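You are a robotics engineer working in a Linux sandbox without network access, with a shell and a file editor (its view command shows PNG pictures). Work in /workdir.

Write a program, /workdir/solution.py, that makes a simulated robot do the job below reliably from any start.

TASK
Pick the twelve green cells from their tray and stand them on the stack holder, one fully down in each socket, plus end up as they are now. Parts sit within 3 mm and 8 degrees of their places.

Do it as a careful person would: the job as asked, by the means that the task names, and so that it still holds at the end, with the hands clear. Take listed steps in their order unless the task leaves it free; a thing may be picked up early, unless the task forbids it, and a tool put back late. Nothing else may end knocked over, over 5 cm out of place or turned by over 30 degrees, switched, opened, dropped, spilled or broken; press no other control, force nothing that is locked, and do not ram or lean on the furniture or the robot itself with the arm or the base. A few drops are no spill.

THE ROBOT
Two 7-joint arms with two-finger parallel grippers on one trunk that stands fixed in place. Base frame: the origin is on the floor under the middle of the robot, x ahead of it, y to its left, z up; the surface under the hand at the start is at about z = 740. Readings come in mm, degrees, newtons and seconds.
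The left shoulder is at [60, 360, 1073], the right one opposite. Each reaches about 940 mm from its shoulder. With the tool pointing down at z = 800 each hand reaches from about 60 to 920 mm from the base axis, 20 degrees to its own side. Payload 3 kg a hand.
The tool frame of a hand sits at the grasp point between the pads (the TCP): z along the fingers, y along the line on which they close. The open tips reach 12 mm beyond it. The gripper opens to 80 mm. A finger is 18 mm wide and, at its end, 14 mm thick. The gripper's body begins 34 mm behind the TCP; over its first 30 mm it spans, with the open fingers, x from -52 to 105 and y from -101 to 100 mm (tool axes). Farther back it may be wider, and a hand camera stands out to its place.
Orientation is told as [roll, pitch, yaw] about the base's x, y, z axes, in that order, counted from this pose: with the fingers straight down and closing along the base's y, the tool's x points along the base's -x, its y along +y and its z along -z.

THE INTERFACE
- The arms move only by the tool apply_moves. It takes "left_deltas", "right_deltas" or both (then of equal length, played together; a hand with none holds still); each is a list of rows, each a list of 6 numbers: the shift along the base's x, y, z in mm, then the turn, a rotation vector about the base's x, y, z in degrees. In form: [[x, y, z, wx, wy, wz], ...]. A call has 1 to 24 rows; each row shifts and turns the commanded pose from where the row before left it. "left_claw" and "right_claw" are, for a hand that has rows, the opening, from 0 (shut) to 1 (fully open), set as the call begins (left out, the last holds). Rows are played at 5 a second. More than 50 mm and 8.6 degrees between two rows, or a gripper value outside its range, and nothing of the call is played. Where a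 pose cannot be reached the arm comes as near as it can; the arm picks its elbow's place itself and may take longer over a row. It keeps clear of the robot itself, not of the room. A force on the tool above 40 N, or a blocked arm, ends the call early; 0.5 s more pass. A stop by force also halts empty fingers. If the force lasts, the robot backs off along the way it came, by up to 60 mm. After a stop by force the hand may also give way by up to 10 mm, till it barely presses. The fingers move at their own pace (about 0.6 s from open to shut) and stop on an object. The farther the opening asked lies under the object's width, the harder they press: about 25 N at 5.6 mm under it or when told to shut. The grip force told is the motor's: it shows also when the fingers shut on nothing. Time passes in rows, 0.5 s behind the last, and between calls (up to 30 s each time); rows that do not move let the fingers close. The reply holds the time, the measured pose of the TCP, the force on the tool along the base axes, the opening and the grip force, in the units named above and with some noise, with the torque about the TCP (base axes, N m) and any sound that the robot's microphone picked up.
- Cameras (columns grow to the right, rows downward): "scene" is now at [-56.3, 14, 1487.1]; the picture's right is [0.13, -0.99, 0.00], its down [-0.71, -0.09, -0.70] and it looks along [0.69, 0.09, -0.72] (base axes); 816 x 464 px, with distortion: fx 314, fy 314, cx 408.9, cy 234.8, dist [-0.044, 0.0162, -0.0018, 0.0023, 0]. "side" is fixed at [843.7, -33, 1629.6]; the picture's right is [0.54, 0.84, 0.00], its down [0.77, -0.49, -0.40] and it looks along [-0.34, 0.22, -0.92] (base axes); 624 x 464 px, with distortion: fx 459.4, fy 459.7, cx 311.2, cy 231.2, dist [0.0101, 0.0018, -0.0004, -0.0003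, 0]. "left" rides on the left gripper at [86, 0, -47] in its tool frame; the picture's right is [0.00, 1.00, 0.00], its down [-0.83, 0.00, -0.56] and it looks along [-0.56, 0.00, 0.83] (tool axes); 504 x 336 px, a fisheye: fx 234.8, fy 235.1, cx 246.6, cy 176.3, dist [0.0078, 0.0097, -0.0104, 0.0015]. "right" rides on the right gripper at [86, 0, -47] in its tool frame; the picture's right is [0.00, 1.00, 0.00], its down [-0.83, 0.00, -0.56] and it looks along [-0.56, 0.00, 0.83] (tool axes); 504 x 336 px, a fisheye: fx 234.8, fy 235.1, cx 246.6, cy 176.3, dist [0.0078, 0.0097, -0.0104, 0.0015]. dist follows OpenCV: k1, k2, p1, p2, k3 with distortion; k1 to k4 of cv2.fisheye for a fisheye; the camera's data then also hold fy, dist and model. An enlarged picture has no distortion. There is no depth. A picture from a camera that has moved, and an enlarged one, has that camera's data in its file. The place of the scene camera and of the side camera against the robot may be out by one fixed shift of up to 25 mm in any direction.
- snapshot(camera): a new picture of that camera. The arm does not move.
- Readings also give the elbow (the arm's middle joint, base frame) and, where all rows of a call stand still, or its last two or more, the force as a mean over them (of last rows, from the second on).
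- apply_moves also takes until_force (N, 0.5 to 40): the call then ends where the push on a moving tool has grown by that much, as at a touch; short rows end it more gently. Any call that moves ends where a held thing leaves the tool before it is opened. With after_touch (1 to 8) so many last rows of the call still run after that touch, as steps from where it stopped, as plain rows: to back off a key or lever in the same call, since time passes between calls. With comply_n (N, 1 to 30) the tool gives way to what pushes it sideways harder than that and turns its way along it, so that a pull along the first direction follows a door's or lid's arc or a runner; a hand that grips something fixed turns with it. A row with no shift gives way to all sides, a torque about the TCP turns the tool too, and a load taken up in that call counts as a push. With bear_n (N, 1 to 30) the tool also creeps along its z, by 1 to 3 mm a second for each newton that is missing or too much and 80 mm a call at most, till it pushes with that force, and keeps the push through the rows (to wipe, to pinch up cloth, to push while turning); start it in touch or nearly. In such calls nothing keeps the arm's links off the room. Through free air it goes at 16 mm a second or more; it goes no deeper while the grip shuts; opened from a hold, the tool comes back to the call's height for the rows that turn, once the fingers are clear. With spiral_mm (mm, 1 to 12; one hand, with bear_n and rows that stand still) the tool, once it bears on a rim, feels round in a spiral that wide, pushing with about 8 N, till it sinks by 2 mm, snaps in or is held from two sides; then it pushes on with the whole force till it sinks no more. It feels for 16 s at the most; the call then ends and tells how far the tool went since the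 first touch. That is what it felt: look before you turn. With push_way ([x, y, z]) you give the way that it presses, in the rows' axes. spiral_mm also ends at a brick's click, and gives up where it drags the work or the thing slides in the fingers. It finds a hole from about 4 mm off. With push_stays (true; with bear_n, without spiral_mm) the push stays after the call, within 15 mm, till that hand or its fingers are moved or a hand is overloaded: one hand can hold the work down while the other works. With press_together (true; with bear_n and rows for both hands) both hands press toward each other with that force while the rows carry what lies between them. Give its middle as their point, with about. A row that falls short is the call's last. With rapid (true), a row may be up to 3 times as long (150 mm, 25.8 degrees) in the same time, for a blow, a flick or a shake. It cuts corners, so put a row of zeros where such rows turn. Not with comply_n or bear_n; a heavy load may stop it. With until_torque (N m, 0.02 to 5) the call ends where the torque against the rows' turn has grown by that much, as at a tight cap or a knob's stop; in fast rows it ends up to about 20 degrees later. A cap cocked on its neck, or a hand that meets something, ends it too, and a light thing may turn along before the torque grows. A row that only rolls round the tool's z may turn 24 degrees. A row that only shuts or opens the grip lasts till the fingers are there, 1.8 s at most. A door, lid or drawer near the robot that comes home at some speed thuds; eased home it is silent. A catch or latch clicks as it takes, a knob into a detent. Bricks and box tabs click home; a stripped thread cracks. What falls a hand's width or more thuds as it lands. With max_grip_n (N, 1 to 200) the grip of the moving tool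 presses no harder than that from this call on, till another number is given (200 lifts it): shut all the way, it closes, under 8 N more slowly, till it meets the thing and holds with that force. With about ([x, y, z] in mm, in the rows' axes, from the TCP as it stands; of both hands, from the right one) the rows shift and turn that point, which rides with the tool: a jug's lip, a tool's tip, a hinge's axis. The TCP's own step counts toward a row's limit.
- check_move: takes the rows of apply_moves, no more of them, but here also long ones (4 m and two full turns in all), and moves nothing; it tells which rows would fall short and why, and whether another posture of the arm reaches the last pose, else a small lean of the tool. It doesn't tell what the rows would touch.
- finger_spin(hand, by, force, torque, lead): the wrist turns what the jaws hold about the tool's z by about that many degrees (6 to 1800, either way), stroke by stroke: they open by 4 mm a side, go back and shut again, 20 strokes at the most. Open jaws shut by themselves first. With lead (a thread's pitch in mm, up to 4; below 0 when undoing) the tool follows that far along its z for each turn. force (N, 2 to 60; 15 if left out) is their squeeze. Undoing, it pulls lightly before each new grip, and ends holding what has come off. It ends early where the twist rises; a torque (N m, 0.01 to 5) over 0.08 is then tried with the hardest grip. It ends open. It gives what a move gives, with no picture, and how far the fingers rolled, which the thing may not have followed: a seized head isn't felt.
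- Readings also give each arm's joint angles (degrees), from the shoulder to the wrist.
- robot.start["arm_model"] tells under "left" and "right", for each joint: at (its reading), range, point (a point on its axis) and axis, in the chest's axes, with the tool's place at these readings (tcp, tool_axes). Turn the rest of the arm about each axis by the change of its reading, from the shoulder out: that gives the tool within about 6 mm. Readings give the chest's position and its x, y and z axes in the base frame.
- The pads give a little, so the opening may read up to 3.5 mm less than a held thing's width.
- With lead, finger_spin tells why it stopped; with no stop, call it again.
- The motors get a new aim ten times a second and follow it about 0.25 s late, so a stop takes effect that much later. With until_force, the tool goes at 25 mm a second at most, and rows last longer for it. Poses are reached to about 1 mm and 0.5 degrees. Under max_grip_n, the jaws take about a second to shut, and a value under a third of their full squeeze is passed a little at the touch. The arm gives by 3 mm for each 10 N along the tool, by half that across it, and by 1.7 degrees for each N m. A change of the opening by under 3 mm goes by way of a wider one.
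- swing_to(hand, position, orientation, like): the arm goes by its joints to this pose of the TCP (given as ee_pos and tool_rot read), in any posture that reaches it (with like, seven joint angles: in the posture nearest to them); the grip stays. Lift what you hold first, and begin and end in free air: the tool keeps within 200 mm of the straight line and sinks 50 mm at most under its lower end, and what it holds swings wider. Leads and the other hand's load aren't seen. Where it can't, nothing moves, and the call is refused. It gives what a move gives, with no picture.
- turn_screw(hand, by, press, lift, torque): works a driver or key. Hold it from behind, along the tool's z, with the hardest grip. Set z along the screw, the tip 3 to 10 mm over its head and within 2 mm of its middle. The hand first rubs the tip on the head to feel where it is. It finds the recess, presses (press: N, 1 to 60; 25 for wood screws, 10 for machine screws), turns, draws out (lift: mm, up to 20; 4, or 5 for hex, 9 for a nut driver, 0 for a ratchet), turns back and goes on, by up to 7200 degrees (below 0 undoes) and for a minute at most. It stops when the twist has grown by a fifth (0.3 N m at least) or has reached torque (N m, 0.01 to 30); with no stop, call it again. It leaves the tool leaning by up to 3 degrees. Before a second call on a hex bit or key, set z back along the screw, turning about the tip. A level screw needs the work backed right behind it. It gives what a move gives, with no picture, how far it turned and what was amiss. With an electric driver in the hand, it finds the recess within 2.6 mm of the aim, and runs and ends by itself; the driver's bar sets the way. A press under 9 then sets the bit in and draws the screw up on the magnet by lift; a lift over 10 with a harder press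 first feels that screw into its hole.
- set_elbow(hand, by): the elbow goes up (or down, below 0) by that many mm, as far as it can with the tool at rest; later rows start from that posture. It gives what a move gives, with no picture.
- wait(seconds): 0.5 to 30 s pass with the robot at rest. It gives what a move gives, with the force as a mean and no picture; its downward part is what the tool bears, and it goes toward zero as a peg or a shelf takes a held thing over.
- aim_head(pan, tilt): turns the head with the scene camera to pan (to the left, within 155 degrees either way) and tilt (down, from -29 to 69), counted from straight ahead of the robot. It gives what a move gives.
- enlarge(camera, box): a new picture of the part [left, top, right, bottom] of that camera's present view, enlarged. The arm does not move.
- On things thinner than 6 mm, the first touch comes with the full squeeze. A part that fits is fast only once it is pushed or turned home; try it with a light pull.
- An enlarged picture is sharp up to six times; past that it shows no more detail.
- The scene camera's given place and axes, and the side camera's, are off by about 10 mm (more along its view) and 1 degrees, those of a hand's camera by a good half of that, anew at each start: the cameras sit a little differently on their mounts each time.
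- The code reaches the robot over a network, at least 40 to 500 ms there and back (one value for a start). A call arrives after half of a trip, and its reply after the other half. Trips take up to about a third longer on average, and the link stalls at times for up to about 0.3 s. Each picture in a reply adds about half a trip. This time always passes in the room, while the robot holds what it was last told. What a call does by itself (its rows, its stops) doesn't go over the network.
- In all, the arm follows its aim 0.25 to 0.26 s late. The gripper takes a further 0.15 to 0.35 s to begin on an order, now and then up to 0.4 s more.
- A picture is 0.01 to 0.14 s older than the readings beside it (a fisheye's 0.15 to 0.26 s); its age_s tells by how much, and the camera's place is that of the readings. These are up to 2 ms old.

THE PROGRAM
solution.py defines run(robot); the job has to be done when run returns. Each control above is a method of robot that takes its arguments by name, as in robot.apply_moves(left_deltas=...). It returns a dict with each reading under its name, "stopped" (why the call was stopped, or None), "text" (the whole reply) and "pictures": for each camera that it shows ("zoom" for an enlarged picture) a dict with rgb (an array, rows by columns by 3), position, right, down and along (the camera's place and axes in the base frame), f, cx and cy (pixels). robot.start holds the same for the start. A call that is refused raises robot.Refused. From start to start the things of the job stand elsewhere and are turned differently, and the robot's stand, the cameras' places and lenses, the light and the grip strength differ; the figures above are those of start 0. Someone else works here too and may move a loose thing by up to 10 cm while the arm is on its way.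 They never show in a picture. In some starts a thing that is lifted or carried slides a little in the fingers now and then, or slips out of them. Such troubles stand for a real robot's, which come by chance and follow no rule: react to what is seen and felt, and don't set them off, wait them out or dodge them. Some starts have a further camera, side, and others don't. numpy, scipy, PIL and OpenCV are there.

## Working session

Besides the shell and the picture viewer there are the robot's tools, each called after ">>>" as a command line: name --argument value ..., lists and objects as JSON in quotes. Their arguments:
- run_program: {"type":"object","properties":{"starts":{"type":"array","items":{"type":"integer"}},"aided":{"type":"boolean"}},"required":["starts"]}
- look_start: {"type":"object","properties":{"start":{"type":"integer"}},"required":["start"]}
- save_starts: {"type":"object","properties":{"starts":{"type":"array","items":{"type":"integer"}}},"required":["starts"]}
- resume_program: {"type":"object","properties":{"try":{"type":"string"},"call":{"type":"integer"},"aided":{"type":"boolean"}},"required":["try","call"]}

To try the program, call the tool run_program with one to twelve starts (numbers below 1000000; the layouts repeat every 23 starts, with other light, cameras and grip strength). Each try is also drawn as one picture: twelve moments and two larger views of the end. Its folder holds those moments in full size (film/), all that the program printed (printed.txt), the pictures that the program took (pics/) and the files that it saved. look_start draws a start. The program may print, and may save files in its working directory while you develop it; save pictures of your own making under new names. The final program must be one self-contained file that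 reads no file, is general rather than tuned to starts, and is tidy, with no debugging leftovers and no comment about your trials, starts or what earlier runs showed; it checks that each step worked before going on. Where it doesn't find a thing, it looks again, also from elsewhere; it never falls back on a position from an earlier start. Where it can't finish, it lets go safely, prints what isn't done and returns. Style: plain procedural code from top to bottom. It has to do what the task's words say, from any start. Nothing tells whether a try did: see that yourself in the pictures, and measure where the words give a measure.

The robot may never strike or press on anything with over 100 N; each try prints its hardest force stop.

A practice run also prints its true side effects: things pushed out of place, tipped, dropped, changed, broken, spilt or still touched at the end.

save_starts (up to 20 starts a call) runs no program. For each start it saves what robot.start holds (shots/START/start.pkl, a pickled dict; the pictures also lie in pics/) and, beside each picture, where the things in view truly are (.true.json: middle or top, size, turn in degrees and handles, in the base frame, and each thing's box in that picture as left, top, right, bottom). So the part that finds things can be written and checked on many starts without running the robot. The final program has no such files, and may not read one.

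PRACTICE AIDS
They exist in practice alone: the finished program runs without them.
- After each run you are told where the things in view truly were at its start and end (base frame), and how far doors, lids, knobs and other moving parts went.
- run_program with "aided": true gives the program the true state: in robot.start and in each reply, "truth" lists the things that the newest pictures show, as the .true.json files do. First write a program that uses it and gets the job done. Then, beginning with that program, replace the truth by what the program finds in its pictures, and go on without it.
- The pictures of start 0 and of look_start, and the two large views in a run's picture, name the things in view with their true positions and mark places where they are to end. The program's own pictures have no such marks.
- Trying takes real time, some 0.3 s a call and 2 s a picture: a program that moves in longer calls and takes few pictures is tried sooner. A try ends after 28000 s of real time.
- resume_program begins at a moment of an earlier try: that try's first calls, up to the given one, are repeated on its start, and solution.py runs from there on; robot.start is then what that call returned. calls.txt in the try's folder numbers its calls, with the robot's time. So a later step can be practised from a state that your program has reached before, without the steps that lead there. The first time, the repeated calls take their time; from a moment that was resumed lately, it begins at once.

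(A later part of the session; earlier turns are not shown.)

```bash
cd /workdir && cat src/d_cells.py src/e_fit.py
```

```text
# ---------------------------------------------------------------- seeing the cells

def make_cell(top, axis=UP):
    """A cell: the middle of its plus end, and the unit vector from minus to plus."""
    return SimpleNamespace(top=np.array(top, float), axis=np.array(axis, float))


def middle_of(cell):
    return cell.top - cell.axis * CELL_LENGTH / 2


def turned_round(cell):
    return make_cell(cell.top - CELL_LENGTH * cell.axis, -cell.axis)


def is_standing(cell):
    return cell.axis[2] > 0.9


def cross_axes(axis):
    first = unit(np.cross(axis, UP if abs(axis[2]) < 0.7 else heading(0)))
    return first, np.cross(axis, first)


def circle_ways(axis, count):
    """Unit vectors all round an axis."""
    return heading(np.arange(count) * 360 / count)[:, :2] @ np.array(cross_axes(axis))


def outline_mask(view, cells, margin):
    """The pixels that these cells cover."""
    mask = np.zeros(view.light.shape, np.uint8)
    for cell in cells:
        pixels = project(view, around_cell(cell, margin)).clip(-2000, 2000).round().astype(np.int32)
        cv2.fillConvexPoly(mask, cv2.convexHull(pixels), 1)
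    return mask


def find_rings(view, middle, half, step):
    """Middles of the white rings that show at one height around a place, the clearest first."""
    grid = level_grid(middle, half, step, middle[2])
    image = sample(view, view.white, grid, outside=0.0)
    rises = []
    for way in heading(np.arange(12) * 30.0) / step:
        ring, beyond = (cv2.warpAffine(image, np.float32([[1, 0, -r * way[1]], [0, 1, -r * way[0]]]),
                                       image.shape) for r in (8.0, 10.8))
        rises.append(np.clip(ring - beyond, -0.3, 0.4))
    score = np.mean(rises, 0) - 0.5 * np.std(rises, 0)
    peaks = (score == cv2.dilate(score, np.ones((int(15 / step) | 1,) * 2))) & (score > 0.08)
    return grid[peaks][np.argsort(-score[peaks])]


def green_on_ring(view, cell):
    """How green the rim of a cell's top face is: it is white at the plus end, green at the other."""
    return sample(view, view.lime, cell.top + 8.1 * circle_ways(cell.axis, 16), 0.5).mean()


def ring_whiteness(view, top):
    """How white a standing cell's ring is, at places all round it."""
    return np.maximum(*(sample(view, view.white, top + r * circle_ways(UP, 16), -1) for r in (7.6, 8.4)))


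def is_plus_end(view, top):
    """Whether a ring is that of a standing cell: white, and either on top of a green side
    or, where that does not show, distinct all round."""
    ring, beyond = ring_whiteness(view, top), sample(view, view.white, top + 11.3 * circle_ways(UP, 16), -1)
    near_side = heading(bearing(view.eye - top) + np.array([-25.0, 0.0, 25.0]))
    flank = top + CELL_RADIUS * near_side[:, None] - np.linspace(9, 42, 6)[:, None] * UP
    return (np.percentile(ring, 20) > -0.05 and green_on_ring(view, make_cell(top)) < 0.4
            and (np.percentile(ring - beyond, 25) > 0.06 and sample(view, view.lime, flank, 0).mean() > 0.75
                 or min(ring - beyond) > 0.3 and np.ptp(ring) < 0.65))


def find_standing(view, z):
    """Standing cells with their tops at about the height z."""
    cells = []
    for top in find_rings(view, np.r_[view.eye[:2], z], round(min(1.5 * (view.eye[2] - z), 360)), 1.0):
        if (in_clear_view(view, top, 54) and all(gap(top, cell.top) > 16 for cell in cells)
                and is_plus_end(view, top)):
            cells.append(make_cell(top))
    return cells


def plus_evidence(view, cell):
    """How much a cell's top looks like the plus end, which has a darker band and a white ring."""
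    sight = unit(view.eye - cell.top)
    side = unit(np.cross(cell.axis, sight))
    ways = unit(np.cross(side, cell.axis) + np.linspace(-0.8, 0.8, 7)[:, None] * side)
    band, body = (np.median(sample(view, view.light, cell.top + CELL_RADIUS * ways[:, None]
                                   - np.linspace(*depths, 5)[:, None] * cell.axis, 0))
                  for depths in ((2, 4.5), (7.5, 11)))
    return np.clip(body - band, -0.4, 0.4) + max(sight @ cell.axis - 0.15, 0) * (1 - 2 * green_on_ring(view, cell))


def lying_pattern(patch, angle):
    """Weights that add up green on a lying cell and take off green around it."""
    along, across = abs(patch @ heading(angle)), abs(patch @ heading(angle + 90))
    inside = np.clip(np.minimum(CELL_LENGTH / 2 - along, CELL_RADIUS - across) / 2 + 0.5, 0, 1)
    around = (along < CELL_LENGTH / 2 + 8) & (across < CELL_RADIUS + 8)
    return ((inside - 0.3 * around * (1 - inside)) / inside.sum()).astype(np.float32)


def find_lying(view, table, standing):
    """Lying cells, found in the green that no standing cell explains; either end may be plus."""
    z = table + CELL_RADIUS
    grid = level_grid(view.eye, round(min(1.5 * (view.eye[2] - z), 440)), 2.0, z)
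    image = sample(view, view.lime * (1 - outline_mask(view, standing, 2.5)), grid, outside=0.0)
    patch = level_grid((0, 0), 46, 2.0, 0)
    angles = np.arange(0, 180, 7.5)
    cells = []
    while cv2.blur(image, (7, 7)).max() > 0.5:
        scores = np.array([cv2.filter2D(image, -1, lying_pattern(patch, a)) for a in angles])
        k, i, j = np.unravel_index(scores.argmax(), scores.shape)
        if scores[k, i, j] < 0.4:
            break
        middle, axis = grid[i, j], heading(angles[k])
        image[(abs((grid - middle) @ axis) < 42)
              & (abs((grid - middle) @ np.cross(UP, axis)) < 13)] = 0
        if in_clear_view(view, middle, 48):
            cells.append(make_cell(middle + axis * CELL_LENGTH / 2, axis))
    return cells


def outline_of(view, cell):
    """Points on a cell's edges in a view, the outward ways there, and which lie on the groove.

    The groove is the dark line inside the white ring; all other points bound the green."""
    toward = view.eye - cell.top
    above = toward @ cell.axis
    toward = toward - above * cell.axis
    facing = CELL_RADIUS / np.linalg.norm(toward)
    toward = unit(toward)
    side = np.cross(cell.axis, toward)
    ways = circle_ways(cell.axis, 40)
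    near = ways @ toward - min(facing, 1)
    flanks = np.repeat(unit(facing * toward + np.array([side, -side])), 14, 0)
    parts = [(ways[(near < -0.1) & (above > 25)], GROOVE_RADIUS, 0.0, 0),
             (ways[near > 0.25], CELL_RADIUS, BEVEL, 1),
             (ways[near > 0.25 if above > -CELL_LENGTH else near < -0.25], CELL_RADIUS, CELL_LENGTH - BEVEL, -1),
             (flanks, CELL_RADIUS, np.tile(np.linspace(8, 61, 14), 2)[:, None], None)]
    points, outward = [], []
    for ways, radius, depth, end in parts:
        points.append(cell.top - depth * cell.axis + radius * ways)
        tangent = cell.axis if end is None else np.cross(cell.axis, ways)
        normal = unit(np.cross(tangent, points[-1] - view.eye))
        outward.append(normal * np.sign(np.sum(normal * (end * cell.axis if end else ways), 1))[:, None])
    return np.vstack(points), np.vstack(outward), np.repeat(range(4), [len(p) for p in points])


def fit_cell(views, cell, stiffness, reaches=(3.0, 1.5, 1.0)):
    """Fit a cell's pose to its edges, and tell what share of them was found there.

    stiffness is a 6 x 6 matrix that holds the shift of the top, and the turn, near the guess.
    A seventh unknown takes up the blur, which makes the green seem wider or narrower."""
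    stiffness = np.pad(stiffness, (0, 1)) + np.diag([0] * 6 + [10])
    fitted, total = cell, np.zeros(7)
    for reach in reaches:
        slopes, offsets, count = [], [], 0
        for view in views:
            points, outward, parts = outline_of(view, fitted)
            green = parts > 0
            points = points + total[6] * outward * green[:, None]
            count += len(points)
            for part, cue in ((~green, -view.grey), (green, view.chroma)):
                offset, found = edge_offsets(view, cue, points[part], outward[part], reach, 0.06)
                lever = np.radians(np.cross(points[part] - fitted.top, outward[part]))
                slopes.append(np.c_[outward[part], lever, green[part]][found])
                offsets.append(offset[found])
        slopes, offsets = np.vstack(slopes), np.concatenate(offsets)
        step = np.zeros(7)
        for scale in np.geomspace(reach, reach / 5, 6):
            weight = 1 / (1 + ((slopes @ step - offsets) / scale) ** 2)
            step = np.linalg.solve((slopes.T * weight) @ slopes + stiffness,
                                   (slopes.T * weight) @ offsets - stiffness @ total)
        total += step
        fitted = make_cell(cell.top + total[:3],
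                           Rotation.from_rotvec(total[3:6], degrees=True).apply(cell.axis))
    return fitted, np.sum(abs(slopes @ step - offsets) < 0.5) / count


def best_fit(views, guesses, stiffness):
    """Fit from several guesses; a later guess must do clearly better than an earlier one."""
    best = (guesses[0], 0.0)
    for guess in guesses:
        cell, share = fit_cell(views, guess, stiffness)
        if share > best[1] + 0.04:
            best = (cell, share)
        if share > 0.88:
            break
    return best


def search_green(views, known, place, table):
    """Middle and axis, at any tilt, of the cell near a place that best fills the views' green.

    The green of known cells is left out. Random poses are tried, then ever nearer the best."""
    greens = [view.lime * (1 - outline_mask(view, known, 1.5)) for view in views]
    random = np.random.default_rng(0)
    middles = np.r_[place[:2], table + 50] + random.uniform(-1, 1, (24000, 3)) * [35, 35, 42]
    axes = unit(random.normal(size=middles.shape))
    probes = np.array([(along, across, front, weight) for along in np.linspace(-30, 30, 7) for across, front, weight
                       in ((0, 9, 1), (-6.5, 6, 1), (6.5, 6, 1), (-12, 0, -0.7), (12, 0, -0.7))]
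                      + [(along, 0, 9, -1.5) for along in (-42, -36, 36, 42)])
    for spread in (4.0, 3.0, 2.0, 1.0, 0.5, 0.0):
        score = -gap(middles, place) / 40
        for view, green in zip(views, greens):
            side = unit(np.cross(axes, view.eye - middles))
            points = middles[:, None] + probes[:, :3] @ np.stack([axes, side, np.cross(side, axes)], 1)
            score += sample(view, green, points, 0) @ probes[:, 3]
        best = np.repeat(np.argsort(-score)[:40], 40)
        middles = middles[best] + spread * random.normal(size=(len(best), 3))
        axes = unit(axes[best] + spread / 25 * random.normal(size=(len(best), 3)))
    return middles[0], axes[0]


def find_any_cell(views, known, place, table):
    """The exact pose of a cell near a place, lying, leaning or standing; None if there is none."""
    middle, axis = search_green(views, known, place, table)
    guesses = [make_cell(middle + reach * way, way) for reach in (35, 32.5, 30) for way in (axis, -axis)]
    cell, share = best_fit(views, guesses, np.diag([0.05] * 6))
    print("study", middle_of(cell).round(1), cell.axis.round(2), round(share, 2), [np.round([plus_evidence(v, end) for v in views], 2) for end in (cell, turned_round(cell))])  # DEV
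    if share < 0.5:
        return None
    return max(cell, turned_round(cell), key=lambda end: sum(plus_evidence(view, end) for view in views))
```

```bash
cd /workdir && cat src/g_move.py src/h_look.py
```

```text
# ---------------------------------------------------------------- moving

def measured_pose(job, hand):
    pose = np.r_[job.state[hand + "_ee_pos"], job.state[hand + "_tool_rot"]]
    pose[5] += 360 * round((job.aim[hand][5] - pose[5]) / 360)
    return pose


def shifted(pose, shift):
    return np.r_[pose[:3] + shift, pose[3:]]


def at_height(pose, z):
    return np.r_[pose[:2], z, pose[3:]]


def backed_off(pose, distance):
    return shifted(pose, -distance * tool_axes(pose[3:])[:, 2])


def rows_between(start, goal, step, turn=8.0):
    change = goal - start
    count = int(max(np.linalg.norm(change[:3]) / step, abs(change[3:]).sum() / turn)) + 1
    way = np.linspace(start, goal, count + 1)
    turns = Rotation.from_euler("xyz", way[:, 3:], degrees=True)
    return np.c_[np.diff(way[:, :3], axis=0), (turns[1:] * turns[:-1].inv()).as_rotvec(degrees=True)]


def play(job, hand, rows, goal=None, opening=None, **options):
    """Play rows that lead to goal, if that is known. Tells whether they ran to their end."""
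    if opening is not None:
        options[hand + "_claw"] = opening / FULL_OPENING
    for first in range(0, len(rows), 24):
        options[hand + "_deltas"] = rows[first:first + 24].tolist()
        job.state = job.robot.apply_moves(**options)
        if job.state["stopped"]:
            break
    if goal is not None and not job.state["stopped"]:
        job.aim[hand] = goal
        if abs(measured_pose(job, hand) - goal).max() < 6:
            return True
    job.aim[hand] = measured_pose(job, hand)
    return goal is None and not job.state["stopped"]


def move(job, hand, *way, opening=None):
    """Go through free air along straight lines and come to rest."""
    rows = []
    for start, goal in zip([job.aim[hand], *way], way):
        rows += [rows_between(start, goal, 40.0), np.zeros((1, 6))]
    return play(job, hand, np.vstack(rows + [np.zeros((1, 6))]), way[-1], opening)


def feel(job, hand, *way, slow=False, force=4.0):
    """Go along straight lines, the last of them slowly if asked, and stop at a touch."""
    steps = [45.0] * (len(way) - 1) + [1.5 if slow else 45.0]
    rows = [rows_between(*leg) for leg in zip([job.aim[hand], *way], way, steps)]
    return play(job, hand, np.vstack(rows + [np.zeros((1, 6))]), way[-1], until_force=force)


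def correct(job, hand, tolerance):
    """Take up what the joints' friction has left of the last move."""
    goal = job.aim[hand]
    for _ in range(2):
        if np.linalg.norm((measured_pose(job, hand) - goal)[:3]) > tolerance:
            job.aim[hand] = measured_pose(job, hand)
            feel(job, hand, goal, slow=True)


def set_opening(job, hand, opening):
    """Open or shut the fingers at rest, and tell how wide they then stand."""
    play(job, hand, np.zeros((4, 6)), job.aim[hand], opening)
    return job.state[hand + "_width"]


def is_holding(job, hand):
    return job.state[hand + "_width"] > 12 and job.state[hand + "_finger_force"] > 3


def route(job, hand, goal):
    """The way to a pose: up clear of the cells first, and drawn in to turn if it is far out."""
    def drawn_in(pose):
        arm = (pose[:3] - shoulder(job, hand)) * [1, 1, 0]
        return shifted(pose, unit(arm) * np.clip(np.linalg.norm(arm), 480, 740) - arm)

    here, way = job.aim[hand], []
    if here[2] < job.table + 125:
        here = at_height(here, job.table + CARRY_HEIGHT)
        way.append(here)
    if not all(in_reach(job, hand, pose) for pose in np.linspace(here, goal, 12)[1:-1]):
        way += [drawn_in(here), drawn_in(goal)]
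    return way + [goal]


def use_hand(job, hand):
    """Get the other hand out of this one's way."""
    if job.active != hand:
        park(job, other_hand(hand))
        job.active = hand


def travel(job, hand, goal, opening=None):
    use_hand(job, hand)
    return move(job, hand, *route(job, hand, goal), opening=opening)


def park(job, hand):
    move(job, hand, *route(job, hand, np.array([400, 540 * SIDE[hand], job.table + 260, 0, 0, 0])))


def unwind(job, hand):
    """Swing the arm back to its first posture if the shoulder has wound up towards its limits."""
    usual = job.robot.start[hand + "_joint angles"]
    if abs(job.state[hand + "_joint angles"][2] - usual[2]) > 85:
        high = np.array([480, 360 * SIDE[hand], job.table + 300, 0, 0, 0])
        travel(job, hand, high)
        try:
            job.state = job.robot.swing_to(hand=hand, position=high[:3].tolist(),
                                           orientation=high[3:].tolist(), like=list(map(float, usual)))
            job.aim[hand] = measured_pose(job, hand)
            print("unwound", hand, np.round(job.state[hand + "_joint angles"]), job.aim[hand].round(1), job.state["stopped"])  # DEV
        except job.robot.Refused as refusal:
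            print("The arm stays in its posture:", refusal)


def other_hand(hand):
    return "left" if hand == "right" else "right"


# ---------------------------------------------------------------- reach and room

def shoulder(job, hand):
    return job.state["chest position"] + np.array([60.0, 360.0 * SIDE[hand], 0.0])


def outward_yaw(job, hand, point):
    """The yaw at which the hand's camera is on the side of the shoulder."""
    return bearing(point[:3] - shoulder(job, hand))


def wrist_place(job, hand, pose):
    """Where the wrist is, which sits beside the hand's axis, on the side of the shoulder."""
    fingers = tool_axes(pose[3:])[:, 2]
    aside = np.cross(fingers, np.cross(UP, pose[:3] - shoulder(job, hand)))
    return pose[:3] - WRIST_BACK * fingers - WRIST_ASIDE * unit(aside)


def in_reach(job, hand, pose, spare=0.0):
    """A quick test of the arm's length and of the wrist's range."""
    length = np.linalg.norm(wrist_place(job, hand, pose) - shoulder(job, hand))
    twist = (outward_yaw(job, hand, pose) - pose[5]) * SIDE[hand]
    return WRIST_REACH[0] + spare < length < WRIST_REACH[1] - spare and -105 < twist < 197


def can_follow(job, hand, goal, *further):
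    """Ask the robot whether the arm gets to goal, and on from there along straight lines."""
    way = route(job, hand, goal) + list(further)
    rows = [rows_between(start, end, 300.0, 45.0) for start, end in zip([job.aim[hand], *way], way)]
    reply = job.robot.check_move(**{hand + "_deltas": np.vstack(rows)[:24].tolist()})
    return "every row is in reach" in reply["text"]


def box_face(x, y, z, step):
    """Points that fill a box, given by its spans."""
    spans = [np.linspace(low, high, int((high - low) / step) + 2 if high > low else 1)
             for low, high in (x, y, z)]
    return np.stack(np.meshgrid(*spans), -1).reshape(-1, 3)


@lru_cache
def hand_points(opening):
    """Points on those faces of the open hand that come near things, in the tool's axes."""
    finger = np.vstack([box_face((-9, 9), (0, 14 + flare), (z, z), 7) + [0, opening / 2, 0]
                        for z, flare in ((TIP, 0), (0, 0), (-12, 4), (-23, 16))])
    return np.vstack([finger, finger * [1, -1, 1],
                      box_face((-32, 32), (-101, 101), (-34, -34), 12),
                      box_face((-52, 105), (-28, 28), (-34, -34), 12),
                      box_face((-52, -52), (-28, 28), (-100, -46), 14),
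                      box_face((-32, -32), (-101, 101), (-100, -46), 14),
                      box_face((-52, -52), (-60, 60), (-300, -114), 16)])


def distance_to_cells(points, cells):
    """For each cell, how near these points come to it."""
    tops = np.array([cell.top for cell in cells]).reshape(-1, 1, 3)
    axes = np.array([cell.axis for cell in cells]).reshape(-1, 1, 3)
    along = np.sum((points - tops) * axes, -1)
    across = np.linalg.norm(points - tops - along[..., None] * axes, axis=-1) - CELL_RADIUS
    beyond = abs(along + CELL_LENGTH / 2) - CELL_LENGTH / 2
    return np.hypot(np.maximum(across, 0), np.maximum(beyond, 0)).min(1, initial=99)


def free_radius(job, points):
    """How far around these places the table has been seen bare; below zero where it is not."""
    index = (points[..., :2] - job.floor[0, 0, :2]) / FLOOR_STEP
    return map_coordinates(job.free, np.moveaxis(index, -1, 0), order=1, cval=-99)


def room_for_hand(job, hand, pose, opening, things_height, taken=None):
    """How near the hand comes to other cells, and to things so high where the table isn't bare."""
    points = np.vstack([pose[:3] + hand_points(opening) @ tool_axes(pose[3:]).T,
                        wrist_place(job, hand, pose) + box_face((-36, 36), (-36, 36), (-50, -50), 16)])
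    points = points[points[:, 2] < job.table + TALL_THINGS + 15]
    heights = points[:, 2] - job.table
    others = [cell for cell in job.cells + seated_cells(job) if cell is not taken]
    to_things = np.maximum(heights - things_height, free_radius(job, points)).min(initial=99)
    return distance_to_cells(points, others).min(initial=99), to_things if heights.min(initial=99) > 0 else -99


# ---------------------------------------------------------------- looking about

def view_from(job, hand, picture):
    pose = measured_pose(job, hand)
    return place_camera(make_view(picture, pose[:3], pose[3:]), job.mount[hand])


def snapshot(job, hand):
    return view_from(job, hand, job.robot.snapshot(camera=hand)["pictures"][hand])


def close_up(job, hand, points):
    """An enlarged view of these points of the room."""
    lens, pose = job.lens[hand], measured_pose(job, hand)
    lens.tcp, lens.axes = pose[:3], tool_axes(pose[3:])
    pixels = project(place_camera(lens, job.mount[hand]), points)
    size = np.array(lens.light.shape[::-1])
    half = np.clip(np.ptp(pixels, axis=0).max() / 2, 42, 125)
    middle = np.clip((pixels.min(0) + pixels.max(0)) / 2, half, size - half)
    box = np.r_[middle - half, middle + half].astype(int).tolist()
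    return view_from(job, hand, job.robot.enlarge(camera=hand, box=box)["pictures"]["zoom"])


def around_cell(cell, margin):
    ring = circle_ways(cell.axis, 16) * (CELL_RADIUS + margin)
    return np.vstack([cell.top + cell.axis * margin + ring,
                      cell.top - cell.axis * (CELL_LENGTH + margin) + ring])


def looking_pose(job, hand, target, yaw, pitch, distance, slant):
    """The pose whose camera has target at this distance, slant degrees off the fingers' way."""
    sight = np.array([-np.sin(np.radians(slant)), 0, np.cos(np.radians(slant))])
    return np.r_[target[:3] - tool_axes([0, pitch, yaw]) @ (job.mount[hand][0] + distance * sight),
                 0, pitch, yaw]


def poses_round(job, hand, target):
    """Poses in reach that show a place from different sides."""
    outward, own = outward_yaw(job, hand, target), -SIDE[hand]
    poses = [looking_pose(job, hand, target, outward + own * turn, *rest) for turn, *rest in (
        (-70, 0, 240, 25), (0, 22, 165, 30), (0, 0, 175, 42), (90, 0, 170, 25), (170, 22, 190, 35),
        (190, 22, 210, 50), (20, 22, 185, 50), (-30, -12, 290, 42), (0, -20, 300, 38), (30, -12, 290, 42),
        (-70, 20, 200, 25), (180, 0, 200, 35))]
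    return [pose for pose in poses if in_reach(job, hand, pose, 5)]


def survey_poses(job):
    """Hands and poses that see the table: first the work area, then more of it and other sides."""
    near, far = (460,), (460, 645, 830)
    for height, yaw, y, xs in ((300, 0, -520, near), (230, 0, -180, far), (230, 0, 180, far), (300, 0, 420, near),
                               (200, 80, 260, far), (200, 80, 0, far), (200, 80, -260, far),
                               (300, 0, -520, far), (300, 0, 520, far), (200, -80, 100, far), (200, -80, -100, far)):
        hand = "left" if y > 0 else "right"
        for x in xs:
            pose = np.array([x, y, job.table + height, 0, 0, -SIDE[hand] * yaw])
            while not in_reach(job, hand, pose, 5) and pose[0] > x - 100:
                pose[0] -= 10
            if in_reach(job, hand, pose):
                yield hand, pose


def find_holder(job):
    """Look for the holder in the first pictures, and then all over the table."""
    def first_views():
        yield from job.lens.values()
        for hand, pose in survey_poses(job):
            travel(job, hand, pose)
            yield snapshot(job, hand)

    for view in first_views():
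        score, holder = match_holder(view, view.eye - 150 * view.axes[:, 0], 360, 2.0,
                                     job.table + HOLDER_HEIGHT, np.arange(0, 360, 10))
        if score > 0.68:
            job.holder = holder
            job.inserter = min(SIDE, key=lambda hand: gap(holder, shoulder(job, hand)))
            if calibrate(job, job.inserter, False):
                job.table = job.holder[2] - HOLDER_HEIGHT
                return True
    return False


def calibrate(job, hand, holder_known):
    """Learn the camera's true mount, and the holder's pose, from views of the empty sockets.

    Views with glare are made up for by further ones. Only a tilted hand tells the
    holder's height apart from the camera's."""
    views, yaws = [], job.holder[3] + np.arange(-6, 7, 3)
    for pose in poses_round(job, hand, job.holder):
        travel(job, hand, pose, opening=OPEN_TO_TAKE)
        view = close_up(job, hand, job.holder[:3] + 62 * circle_ways(UP, 8))
        view.score, view.holder = max((match_holder(view, job.holder, 90, 1.0, job.holder[2] + rise, yaws)
                                       for rise in range(-20, 21, 10)), key=lambda match: match[0])
        if view.score > 0.5:
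            views.append(view)
        if sum(view.score > 0.65 for view in views) == (3 if holder_known else 5):
            break
    tilted = any(view.axes[2, 2] > -0.99 for view in views)
    if not views or not holder_known and (len(views) < 3 or not tilted):
        return False
    guess = job.holder if holder_known else views[0].holder
    mount, holder, agreeing = fit_mount(views, job.mount[hand], guess, holder_known)
    print("calibrated", hand, len(views), mount[0].round(2), holder.round(2), round(agreeing, 2), np.round([v.score for v in views], 2))  # DEV
    if agreeing < 0.4 or np.linalg.norm(mount[0] - job.mount[hand][0]) > 35:
        return False
    job.mount[hand], job.holder = mount, holder
    return True


def seated_tops(job):
    return socket_places(job.holder) + (CELL_LENGTH - SOCKET_DEPTH) * UP


def seated_cells(job):
    return [make_cell(top) for top in seated_tops(job)[job.seated]]


def look(job, hand, held=None):
    """Take a picture and bring the loose cells and the bare table up to date from it."""
    view = snapshot(job, hand)
    known = seated_cells(job) + ([] if held is None else [cell_in_room(job, hand, held)])
    hidden = outline_mask(view, known, 3.0)
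    found = [cell for cell in find_standing(view, job.table + CELL_LENGTH)
             if sample(view, hidden, cell.top[None]) < 0.5]
    unclear = [cell for cell in job.cells
               if not in_clear_view(view, cell.top, 45) or sample(view, hidden, cell.top[None]) > 0.5]
    found += [cell for cell in find_lying(view, job.table, known + found + list(filter(is_standing, unclear)))
              if all(gap(middle_of(cell), place) > 15 for place in job.lookalikes)]
    job.cells = found + [cell for cell in unclear
                         if all(gap(middle_of(new), middle_of(cell)) >= 16 for new in found)]
    job.floor[..., 2] = job.table
    covered = outline_mask(view, known + job.cells, 4.0)
    seen = in_clear_view(view, job.floor) & (sample(view, covered, job.floor) < 0.5)
    job.bare[seen] = sample(view, view.bare, job.floor[seen]) > 0.5
    for cell in found:
        line = cell.top - np.outer(np.linspace(0, CELL_LENGTH, 9), cell.axis)
        job.bare[gap(job.floor[:, :, None], line).min(2) < CELL_RADIUS + 9] = 1
    bare = cv2.medianBlur(job.bare, 3)
    job.free = (distance_transform_edt(bare) - distance_transform_edt(1 - bare)) * FLOOR_STEP
    return view


def check_sockets(job):
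    """See which sockets hold a cell that is fully down."""
    hand, tops = job.inserter, seated_tops(job)
    travel(job, hand, looking_pose(job, hand, tops.mean(0), filling_yaw(job), 0, 150, 36))
    view = close_up(job, hand, tops.mean(0) + 58 * circle_ways(UP, 8))
    rings = [ring for ring in find_rings(view, tops.mean(0), 60, 0.5)
             if np.percentile(ring_whiteness(view, ring), 20) > 0.1]
    job.seated = np.array([any(gap(ring, top) < 3.5 for ring in rings) for top in tops])
    job.cells = [cell for cell in job.cells
                 if not is_standing(cell) or all(gap(cell.top, top) > 16 for top in tops[job.seated])]
```

```bash
cd /workdir && cat src/j_take.py src/k_put.py
```

```text
# ---------------------------------------------------------------- taking a cell

def cell_in_room(job, hand, held):
    """Where a cell is that is given in the tool's axes."""
    pose = measured_pose(job, hand)
    axes = tool_axes(pose[3:])
    return make_cell(pose[:3] + axes @ held.top, axes @ held.axis)


def cell_in_hand(job, hand, cell):
    pose = measured_pose(job, hand)
    axes = tool_axes(pose[3:])
    return make_cell((cell.top - pose[:3]) @ axes, cell.axis @ axes)


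def filling_yaw(job):
    """The yaw that puts the camera over the rows that are filled first."""
    return (job.holder[3] + 180) % 360 - 180


def grip_pose(cell, yaw, pitch, depth, beyond):
    """The pose that has the cell's axis, depth below its top, so far beyond the TCP."""
    place = cell.top - depth * cell.axis - beyond * tool_axes([0, pitch, yaw])[:, 2]
    return np.r_[place, 0, pitch, yaw]


def is_direct(job, cell):
    """Whether the inserting hand can take this cell from straight above."""
    pose = grip_pose(cell, outward_yaw(job, job.inserter, cell.top), 0, TOP_GRIP, TIP)
    return is_standing(cell) and in_reach(job, job.inserter, pose, 12)


def tries_at(job, cell):
    """How often a cell in this place has been tried since the work last got on."""
    return sum(np.linalg.norm(middle_of(cell) - place) < 15 for place in job.tried)


def hand_for(job, cell):
    """The inserting hand if it will do; else the nearer one, and both in turn after failures."""
    if is_direct(job, cell):
        return job.inserter
    nearer, farther = sorted(SIDE, key=lambda hand: gap(cell.top, shoulder(job, hand)))
    return farther if tries_at(job, cell) % 2 and gap(cell.top, shoulder(job, farther)) < 800 else nearer


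def gap_to_lying(job, point):
    """How far a place is from the nearest lying cell."""
    return min((gap(point, middle_of(cell)) for cell in job.cells if not is_standing(cell)), default=1e3)


def standing_grips(job, hand, cell):
    """Ways to take a standing cell: cost, pose, opening and what to do with the cell next."""
    outward, own = outward_yaw(job, hand, cell.top), -SIDE[hand]
    yaws = outward + own * np.arange(-100, 190, 10.0)
    if is_direct(job, cell) and gap_to_lying(job, cell.top) > ELBOW_ROOM:
        for yaw in yaws:
            pose = grip_pose(cell, yaw, 0, TOP_GRIP, TIP)
            yield abs(yaw - filling_yaw(job)) / 30, pose, OPEN_TO_TAKE, "insert"
        return
    for yaw in yaws:
        yield abs(yaw - outward) / 30, grip_pose(cell, yaw, 0, 20, TIP), OPEN_TO_TAKE, "stand"
    for turn in range(140, 200, 10):
        for lean, beyond in ((10, 0), (20, 0), (28, 0), (35, 0), (35, 6), (42, 6), (42, 9), (48, 9), (48, 12)):
            pose = grip_pose(cell, outward + own * turn, lean, 11, beyond)
            yield 4 + lean / 4 + beyond + abs(turn - 180) / 20, pose, OPEN_TO_TAKE, "stand"


def over_table(pitch):
    """How far beyond the TCP a lying cell must be for fingertips at this pitch to clear the table."""
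    pitch = np.radians(abs(pitch))
    return TIP + (9 * np.sin(pitch) + 2.5 - CELL_RADIUS) / np.cos(pitch)


def lying_grips(cell):
    """Ways to take a lying or leaning cell, to stand it up or else to lay it where there is room.

    For tight places the fingers may also come askew, less deep, off centre or on the two ends."""
    rise = np.degrees(np.arcsin(cell.axis[2]))
    for quarter, pitch in product(range(-5, 6), (RAISING_PITCH, 0, 15, 30, 40)):
        yaw = bearing(cell.axis) + 90 * quarter
        camera_end = (-1, 0, 1, 0)[quarter % 4]
        laid_pitch = pitch - camera_end * rise
        if camera_end and -35 <= laid_pitch + 90 * camera_end <= 76:
            yield abs(pitch) / 5, grip_pose(cell, yaw, pitch, RAISING_GRIP, over_table(pitch)), OPEN_TO_TAKE, "stand"
        if not -20 <= laid_pitch <= 43:
            continue
        for skew, shallower, offset in product((0, -12, 12), (0, 1, 2), range(-3, 4)):
            cost = 23 + abs(pitch) / 5 + abs(skew) / 2 + 5 * shallower + abs(offset)
            beyond = max(over_table(pitch), over_table(laid_pitch)) + shallower * (2.5 if camera_end else 4.5)
            if camera_end and beyond < TIP - 0.5:
                pose = grip_pose(cell, yaw + skew, pitch, CELL_LENGTH / 2 + 9 * offset, beyond)
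                yield cost, pose, OPEN_TO_LEAVE + 2, "lay"
            elif not camera_end and abs(rise) < 9 and beyond < TIP + 3:
                pose = grip_pose(cell, yaw + skew, pitch, CELL_LENGTH / 2, beyond)
                yield cost + 10, shifted(pose, 2.5 * offset * heading(yaw)), FULL_OPENING - 3, "lay"


def choose_grip(job, hand, cell):
    """The best grip that the arm reaches, that spares other cells and has not failed; or None.

    Grips that rely on things being lower than usual wait while clearing cells away may help."""
    crowded = (not is_standing(cell) and tries_at(job, cell) < 2
               and any(is_standing(other) and gap(other.top, middle_of(cell)) < ELBOW_ROOM for other in job.cells))
    ranked = []
    for cost, pose, opening, use in standing_grips(job, hand, cell) if is_standing(cell) else lying_grips(cell):
        if in_reach(job, hand, pose):
            to_cells, to_things = room_for_hand(job, hand, pose, opening, LOW_THINGS, cell)
            if to_cells > 2.5 and to_things > (2.5 if crowded else -25):
                cost += (10 * (not in_reach(job, hand, pose, 8)) - min(to_cells, to_things, 15)
                         + 40 * (to_things < 2.5) + 30 * sum(abs(pose - old).max() < 3 for old in job.missed))
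                ranked.append(SimpleNamespace(cost=cost, pose=pose, opening=opening, use=use))
    for grip in sorted(ranked, key=lambda grip: grip.cost)[:8]:
        use_hand(job, hand)
        if can_follow(job, hand, hover_pose(job, grip.pose), grip.pose):
            return grip
    return None


def hover_pose(job, pose):
    drop = -tool_axes(pose[3:])[2, 2]
    return backed_off(pose, (job.table + CARRY_HEIGHT - 15 - pose[2]) / drop)


def nearest_cell(job, point, within):
    near = [cell for cell in job.cells if gap(middle_of(cell), point) < within]
    return min(near, key=lambda cell: gap(middle_of(cell), point), default=None)


def forget(job, cell):
    job.cells = [other for other in job.cells if other is not cell]


def study(job, hand, cell):
    """Find out from close views how a cell that does not plainly stand lies or leans.

    Gives the cell, or None if it is none, and the views. Each new try looks from other sides.
    A standing cell close by counts only if two views show it."""
    place, views, sightings = np.r_[middle_of(cell)[:2], job.table + 45], [], []
    poses = poses_round(job, hand, place)
    for pose in np.roll(poses, -tries_at(job, cell), axis=0)[:3]:
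        travel(job, hand, pose, opening=OPEN_TO_TAKE)
        look(job, hand)
        sightings += [other.top for other in job.cells if is_standing(other)]
        views.append(close_up(job, hand, np.vstack([place + 55 * circle_ways(UP, 8) + z * UP for z in (-45, 20)])))
    standing = [other for other in job.cells if is_standing(other) and (
        gap(other.top, place) > 70 or sum(gap(other.top, top) < 12 for top in sightings) > 1)]
    seen = find_any_cell(views, seated_cells(job) + standing, place, job.table) if len(views) > 1 else None
    middle = place if seen is None else middle_of(seen)
    job.cells = standing + [other for other in job.cells if not is_standing(other) and gap(middle_of(other), middle) > 30]
    if seen is None:
        job.lookalikes.append(place)
    else:
        job.cells.append(seen)
    return seen, views


def look_again(job, hand, cell):
    """Bring a cell's pose up to date from near by. Gives it, or None, and the views of it."""
    if is_standing(cell):
        grip = choose_grip(job, hand, cell)
        if grip is None:
            print("no grip", hand, cell.top.round(), cell.axis.round(1))  # DEV
            return None, []
        travel(job, hand, hover_pose(job, grip.pose), opening=grip.opening)
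        view = look(job, hand)
        cell = nearest_cell(job, middle_of(cell), 40)
        if cell is None or is_standing(cell):
            return cell, [view]
    return study(job, hand, cell)


def take(job, hand, cell):
    """Grip a cell. Gives it in the tool's axes and the grip's use, or None."""
    cell, views = look_again(job, hand, cell)
    suited = cell is not None and (hand == job.inserter or not is_direct(job, cell))
    grip = choose_grip(job, hand, cell) if suited else None
    if grip is None:
        print("not taken", hand, cell and (cell.top.round(), cell.axis.round(1)))  # DEV
        return None
    travel(job, hand, hover_pose(job, grip.pose), opening=grip.opening)
    if not feel(job, hand, backed_off(grip.pose, 28)):
        job.missed.append(grip.pose)
        return None
    view = close_up(job, hand, around_cell(cell, 8))
    sight = (views[0].eye - cell.top) / (views[0].eye[2] - cell.top[2])
    guesses = [make_cell(cell.top + rise * sight, cell.axis) for rise in (0, 4, 8)]
    seen, share = best_fit(views + [view], guesses, np.diag([0.05] * 3 + [50] * 3))
    print("take", hand, grip.use, cell.top.round(1), "fit", (seen.top - cell.top).round(1), round(share, 2), grip.pose[3:].round(), round(green_on_ring(view, seen), 1))  # DEV
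    wrong_end = unit(view.eye - seen.top) @ seen.axis > 0.3 and green_on_ring(view, seen) > 0.5
    if share < 0.5 or wrong_end and grip.use != "lay":
        job.missed.append(grip.pose)
        return None
    pose = shifted(grip.pose, seen.top - cell.top)
    if feel(job, hand, backed_off(pose, 22), pose):
        correct(job, hand, 1.3)
    if np.linalg.norm((measured_pose(job, hand) - pose)[:3]) < (3.0 if grip.use == "insert" else 4.5):
        set_opening(job, hand, 0)
    if not is_holding(job, hand):
        print("  missed", (measured_pose(job, hand) - pose).round(1), job.state["stopped"])  # DEV
        job.missed.append(grip.pose)
        set_opening(job, hand, grip.opening)
        feel(job, hand, backed_off(job.aim[hand], 30))
        return None
    forget(job, cell)
    held = cell_in_hand(job, hand, seen)
    if abs(held.axis[1]) > 0.7:
        axis = np.sign(held.axis) * [0, 1, 0]
        return make_cell(middle_of(held) * [1, 0, 1] + axis * CELL_LENGTH / 2, axis), grip.use
    return make_cell(held.top * [1, 0, 1], unit(held.axis * [1, 0, 1])), grip.use


def measure_held(job, hand, held):
    """See how the cell sits in the fingers now, as it may have slid; None if it is gone."""
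    if not is_holding(job, hand):
        return None
    guess = cell_in_room(job, hand, held)
    view = close_up(job, hand, around_cell(guess, 10))
    guesses = [make_cell(guess.top - slide * UP,
                         Rotation.from_rotvec(tilt * view.axes[:, 1], degrees=True).apply(guess.axis))
               for tilt in (0, -6, 6, -12, 12) for slide in (0, 3, 6, 9, -3, 13, 17, 21, 25)]
    seen, share = best_fit([view], guesses, np.diag([0.05] * 6))
    new = cell_in_hand(job, hand, seen)
    print("held", held.top.round(1), "change", (new.top - held.top).round(1), np.degrees(new.axis - held.axis).round(1), round(share, 2))  # DEV
    return new if share > 0.55 else held


# ---------------------------------------------------------------- putting a cell down

def pose_for(held, middle, axis, angles):
    """The pose, turned about as angles, that brings the held cell's middle and axis there."""
    axes = tool_axes(angles)
    hinge = np.cross(axes @ held.axis, axis)
    turn = hinge * np.arccos(np.clip(axes @ held.axis @ axis, -1, 1)) / (np.linalg.norm(hinge) + 1e-9)
    axes = Rotation.from_rotvec(turn).as_matrix() @ axes
    new = Rotation.from_matrix(axes @ TOOL_DOWN).as_euler("xyz", degrees=True)
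    new[2] += 360 * round((angles[2] - new[2]) / 360)
    return np.r_[middle - axes @ middle_of(held), new]


def tips_height(pose):
    """Height of the lowest corner of the fingertips round a cell."""
    return (pose[:3] + box_face((-9, 9), (-23, 23), (TIP, TIP), 50) @ tool_axes(pose[3:]).T)[:, 2].min()


def is_roomy(job, hand, pose, opening, things_height):
    return in_reach(job, hand, pose, 25) and min(room_for_hand(job, hand, pose, opening, things_height)) > 12


def free_spots(job, hand, use):
    """Places on bare table for a cell that is to stand or lie there, the best first."""
    spots = job.floor[::4, ::4].reshape(-1, 3)
    room = free_radius(job, spots)
    for cell in job.cells:
        needed = CELL_RADIUS if is_standing(cell) else ELBOW_ROOM - 20
        room = np.minimum(room, gap(spots, middle_of(cell)) - needed)
    for pose in job.missed:
        room = np.minimum(room, gap(spots, pose))
    distance = gap(spots, shoulder(job, job.inserter if use == "stand" else hand))
    costs = (gap(spots, job.aim[hand]) / 25 + gap(spots, job.holder) / 50 + 30 * (distance > 760)
             - np.minimum(room, 50 if use == "stand" else 125))
    fit = (room > 30) & (distance > (350 if use == "stand" else 460))
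    return spots[fit][np.argsort(costs[fit])]


def spot_options(job, hand, held, use):
    """Poses that stand or lay the held cell on bare table, the best first, with the cell's axis.

    A cell is laid only so that it can be stood up from there."""
    here = job.aim[hand]
    twist = here[5] - outward_yaw(job, hand, here)
    lean = np.degrees(np.arctan2(held.axis[0], -held.axis[2]))
    turns = [twist] + sorted(-SIDE[hand] * np.arange(-90, 190, 45), key=lambda turn: abs(turn - twist))
    if use == "stand" and lean > 45:
        turns = (0, -30, 30, -60, 60, -85, 85)
    for spot in free_spots(job, hand, use)[:500]:
        outward = outward_yaw(job, hand, spot)
        for turn in turns:
            if use == "stand":
                yield pose_for(held, spot + CELL_LENGTH / 2 * UP, UP, [0, lean, outward + turn]), UP
                continue
            angles = [0, here[4], outward + turn]
            axis = unit(tool_axes(angles) @ held.axis * [1, 1, 0])
            laid = make_cell(spot + CELL_RADIUS * UP + CELL_LENGTH / 2 * axis, axis)
            raising = grip_pose(laid, bearing(-axis), RAISING_PITCH, RAISING_GRIP, over_table(RAISING_PITCH))
            if axis @ heading(outward) < -0.3 and is_roomy(job, hand, raising, OPEN_TO_TAKE, LOW_THINGS):
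                yield pose_for(held, middle_of(laid), axis, angles), axis


def over_spot(job, hand, pose):
    """The pose high over a spot from which the hand, tilted as it is now, sees that spot."""
    return np.r_[pose[:2], job.table + CARRY_HEIGHT, job.aim[hand][3:5], pose[5]]


def choose_spot(job, hand, held, use, opening):
    """The best pose to put the held cell down, if it can be with the whole hand over bare table."""
    for things_height in (TALL_THINGS, LOW_THINGS):
        roomy = ((pose, axis) for pose, axis in spot_options(job, hand, held, use)
                 if is_roomy(job, hand, pose, opening, things_height))
        for pose, axis in islice(roomy, 15):
            over = over_spot(job, hand, pose)
            if can_follow(job, hand, over, at_height(pose, over[2]), pose):
                print("  spot", things_height)  # DEV
                return pose, axis
    return None


def let_go(job, hand, opening):
    set_opening(job, hand, opening)
    away = backed_off(job.aim[hand], 24)
    move(job, hand, away, at_height(away, max(away[2], job.table + CARRY_HEIGHT)))


def put_on_table(job, hand, held, use):
    """Stand or lay the held cell on a free spot. Tells whether that worked."""
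    opening = min(job.state[hand + "_width"] + 16, FULL_OPENING)
    for _ in range(5):
        spot = choose_spot(job, hand, held, use, opening) if is_holding(job, hand) else None
        if spot is None:
            return False
        pose, axis = spot
        middle = pose[:3] + tool_axes(pose[3:]) @ middle_of(held)
        if not travel(job, hand, over_spot(job, hand, pose)):
            continue
        look(job, hand, held)
        if (min(room_for_hand(job, hand, pose, opening, LOW_THINGS)) < 8 or free_radius(job, middle[None]) < 20
                or nearest_cell(job, middle, 34) is not None):
            print("  spot not free", middle.round())  # DEV
            continue
        above = at_height(pose, job.table + CARRY_HEIGHT)
        if abs(above - job.aim[hand]).max() > 1:
            move(job, hand, above)
        held = measure_held(job, hand, held)
        if held is None:
            return False
        pose = pose_for(held, middle, axis, pose[3:])
        move(job, hand, at_height(pose, above[2]))
        if any(feel(job, hand, shifted(pose, 6 * UP), force=3.0) for _ in range(2)):
            feel(job, hand, shifted(pose, -8 * UP), slow=True, force=3.0)
        print("put", use, middle.round(1), pose[3:].round(), "off by", (measured_pose(job, hand) - pose)[:3].round(1))  # DEV
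        if not is_holding(job, hand) or measured_pose(job, hand)[2] > pose[2] + 7:
            held = measure_held(job, hand, held)
        if held is None:
            return False
        if middle_of(cell_in_room(job, hand, held))[2] < middle[2] + 7:
            job.cells.append(make_cell(middle + CELL_LENGTH / 2 * axis, axis))
            let_go(job, hand, opening)
            return True
        job.bare[gap(job.floor, middle) < 20] = 0
        job.free = np.minimum(job.free, gap(job.floor, middle) - 20)
    return False


def put_down_anyhow(job, hand):
    """Lower the held cell where the hand is, until it touches, and let go."""
    if is_holding(job, hand):
        feel(job, hand, at_height(job.aim[hand], job.table + TIP), force=3.0)
        let_go(job, hand, min(job.state[hand + "_width"] + 12, FULL_OPENING))


def circling(radius):
    """Rows that swing out to a small circle, go round it and come back."""
    count = int(6 * radius) + 2
    way = np.vstack([np.zeros(3), radius * heading(np.linspace(0, 360, count)), np.zeros(3)])
    return np.c_[np.diff(way, axis=0), np.zeros((count + 1, 3))]


def feel_into_socket(job, hand, held, pose, deepest):
    """From just over the rim, work the cell down to the deepest pose. Tells whether it is in."""
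    def is_in():
        return measured_pose(job, hand)[2] < (pose[2] + deepest[2]) / 2

    feel(job, hand, deepest, slow=True, force=3.0)
    tried = "straight"  # DEV
    for radius in (1.5, 2.5):
        if is_holding(job, hand) and not is_in():
            play(job, hand, circling(radius), bear_n=2)
            tried = radius  # DEV
    if is_holding(job, hand) and not is_in():
        play(job, hand, np.zeros((3, 6)), bear_n=3, spiral_mm=4)
        tried = "spiral"  # DEV
    print("  socket", tried, (measured_pose(job, hand) - pose).round(1), "deepest", round(deepest[2] - pose[2], 1), is_in())  # DEV
    return is_holding(job, hand) and is_in()


def insert(job, hand, held):
    """Put the held cell into the next free socket and let it go. Tells whether that worked."""
    mouths = socket_places(job.holder)
    mouth = mouths[np.flatnonzero(~job.seated)[0]]
    away = sum((unit(mouth - other) for other in mouths[job.seated] if gap(mouth, other) < 24), np.zeros(3))
    away = 3.5 * away / max(np.linalg.norm(away), 0.9)
    middle, angles = mouth + CELL_LENGTH / 2 * UP, np.array([0, 0, filling_yaw(job)])
    sticking_out = CELL_LENGTH - SOCKET_DEPTH
    for _ in range(3):
        pose = pose_for(held, middle, UP, angles)
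        travel(job, hand, at_height(shifted(pose, away), job.table + CARRY_HEIGHT))
        held = measure_held(job, hand, held)
        if held is None:
            return False
        pose = pose_for(held, middle, UP, angles)
        depth = min(tips_height(pose) - mouth[2] - sticking_out - 1.0, SOCKET_DEPTH - 2)
        if depth < 2.5:
            break
        if not feel(job, hand, shifted(pose, away + (sticking_out + 8) * UP),
                    shifted(pose, away + 25 * UP), shifted(pose, 3 * UP)):
            continue
        correct(job, hand, 0.6)
        if feel_into_socket(job, hand, held, pose, shifted(pose, -depth * UP)):
            if measured_pose(job, hand)[2] < pose[2] - depth - 0.5:
                move(job, hand, at_height(job.aim[hand], pose[2] - depth))
            set_opening(job, hand, OPEN_TO_LEAVE)
            return True
        if not is_holding(job, hand):
            return False
    put_on_table(job, hand, held, "stand")
    return False
```

```bash
cd /workdir && cat src/m_run.py; ls src; cat build.sh
```

```text
# ---------------------------------------------------------------- the job

def new_job(robot):
    start = robot.start
    floor = level_grid((600, 0), 700, FLOOR_STEP, TABLE_GUESS)[60:220]
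    job = SimpleNamespace(
        robot=robot, state=start, aim={}, lens={}, mount={}, active=None, inserter=None,
        table=TABLE_GUESS, holder=None, seated=np.zeros(len(SOCKETS), bool), cells=[],
        lookalikes=[], missed=[], tried=[],
        floor=floor, bare=np.zeros(floor.shape[:2], np.uint8), free=np.zeros(floor.shape[:2]))
    for hand in SIDE:
        picture = start["pictures"][hand]
        job.aim[hand] = np.r_[start[hand + "_ee_pos"], start[hand + "_tool_rot"]]
        to_tool = tool_axes(job.aim[hand][3:]).T
        job.mount[hand] = (to_tool @ (picture["position"] - job.aim[hand][:3]),
                           to_tool @ np.transpose([picture[way] for way in ("right", "down", "along")]))
        job.lens[hand] = view_from(job, hand, picture)
    return job


def next_cell(job):
    """Lying cells come first, then what stands in their way, then the present hand's cells."""
    return min((cell for cell in job.cells if tries_at(job, cell) < TRIES), default=None, key=lambda cell: (
        tries_at(job, cell), min(gap_to_lying(job, middle_of(cell)), ELBOW_ROOM),
        hand_for(job, cell) != job.active, not is_direct(job, cell), gap(cell.top, job.holder)))


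def count_missing(job):
    return np.sum(~job.seated) - len(job.cells)


def search(job, poses):
    """Look from these poses until all cells are accounted for."""
    for hand, pose in poses:
        if count_missing(job) <= 0 and next_cell(job) is not None:
            return
        travel(job, hand, pose, opening=OPEN_TO_TAKE)
        look(job, hand)


def handle(job, cell):
    """Bring one cell a step nearer to its socket. Tells whether it now stands where it should."""
    hand = hand_for(job, cell)
    unwind(job, hand)
    taken = take(job, hand, cell)
    if taken is None:
        return False
    held, use = taken
    before = job.seated.sum()
    done = insert(job, hand, held) if use == "insert" else put_on_table(job, hand, held, use)
    if not done:
        print("  not done", job.state["stopped"], job.state[hand + "_width"], job.aim[hand].round())  # DEV
        put_down_anyhow(job, hand)
    ended_at = job.aim[hand]
    if use == "insert":
        check_sockets(job)
        print("seated", job.seated.sum(), "t", job.state["time_s"])  # DEV
    if not done:
        for place in (ended_at, cell.top):
            poses = poses_round(job, hand, np.r_[place[:2], job.table + 60])
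            search(job, [(hand, pose) for pose in poses[:1]])
    return job.seated.sum() > before or done and use == "stand"


def fill_holder(job):
    """Survey the table and handle cell after cell, searching again whenever one is missing."""
    calibrate(job, other_hand(job.inserter), True)
    for hand, pose in islice(survey_poses(job), 8):
        travel(job, hand, pose, opening=OPEN_TO_TAKE)
        look(job, hand)
    print("cells", len(job.cells), "lying", sum(not is_standing(c) for c in job.cells), "t", job.state["time_s"])  # DEV
    given_up = most_seated = stalled = 0
    while not job.seated.all() and stalled < 30:
        if count_missing(job) > given_up or next_cell(job) is None:
            print("search", count_missing(job))  # DEV
            job.lookalikes = []
            search(job, survey_poses(job))
            given_up = max(count_missing(job), 0)
        cell = next_cell(job)
        if cell is None:
            return
        job.tried = [] if handle(job, cell) else job.tried + [middle_of(cell)]
        stalled = 0 if job.seated.sum() > most_seated else stalled + 1
        most_seated = max(most_seated, job.seated.sum())


def run(robot):
    job = new_job(robot)
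    try:
        if find_holder(job):
            fill_holder(job)
        else:
            print("The stack holder was not found.")
    except robot.Refused as refusal:
        print("The robot refused a step:", refusal)
    for hand in SIDE:
        put_down_anyhow(job, hand)
        park(job, hand)
    print("Done." if job.seated.all() else f"Not done: {np.sum(~job.seated)} of the sockets are empty.")
a_head.py
b_camera.py
c_holder.py
d_cells.py
e_fit.py
g_move.py
h_look.py
j_take.py
k_put.py
m_run.py
#!/bin/bash
# build.sh [experiment file]
cd /workdir; cat src/[a-y]_*.py $1 devwrap.py > solution.py; python3 -m pyflakes solution.py 2>/dev/null | head; python3 -c "import ast;ast.parse(open('solution.py').read())"; wc -l solution.py
```

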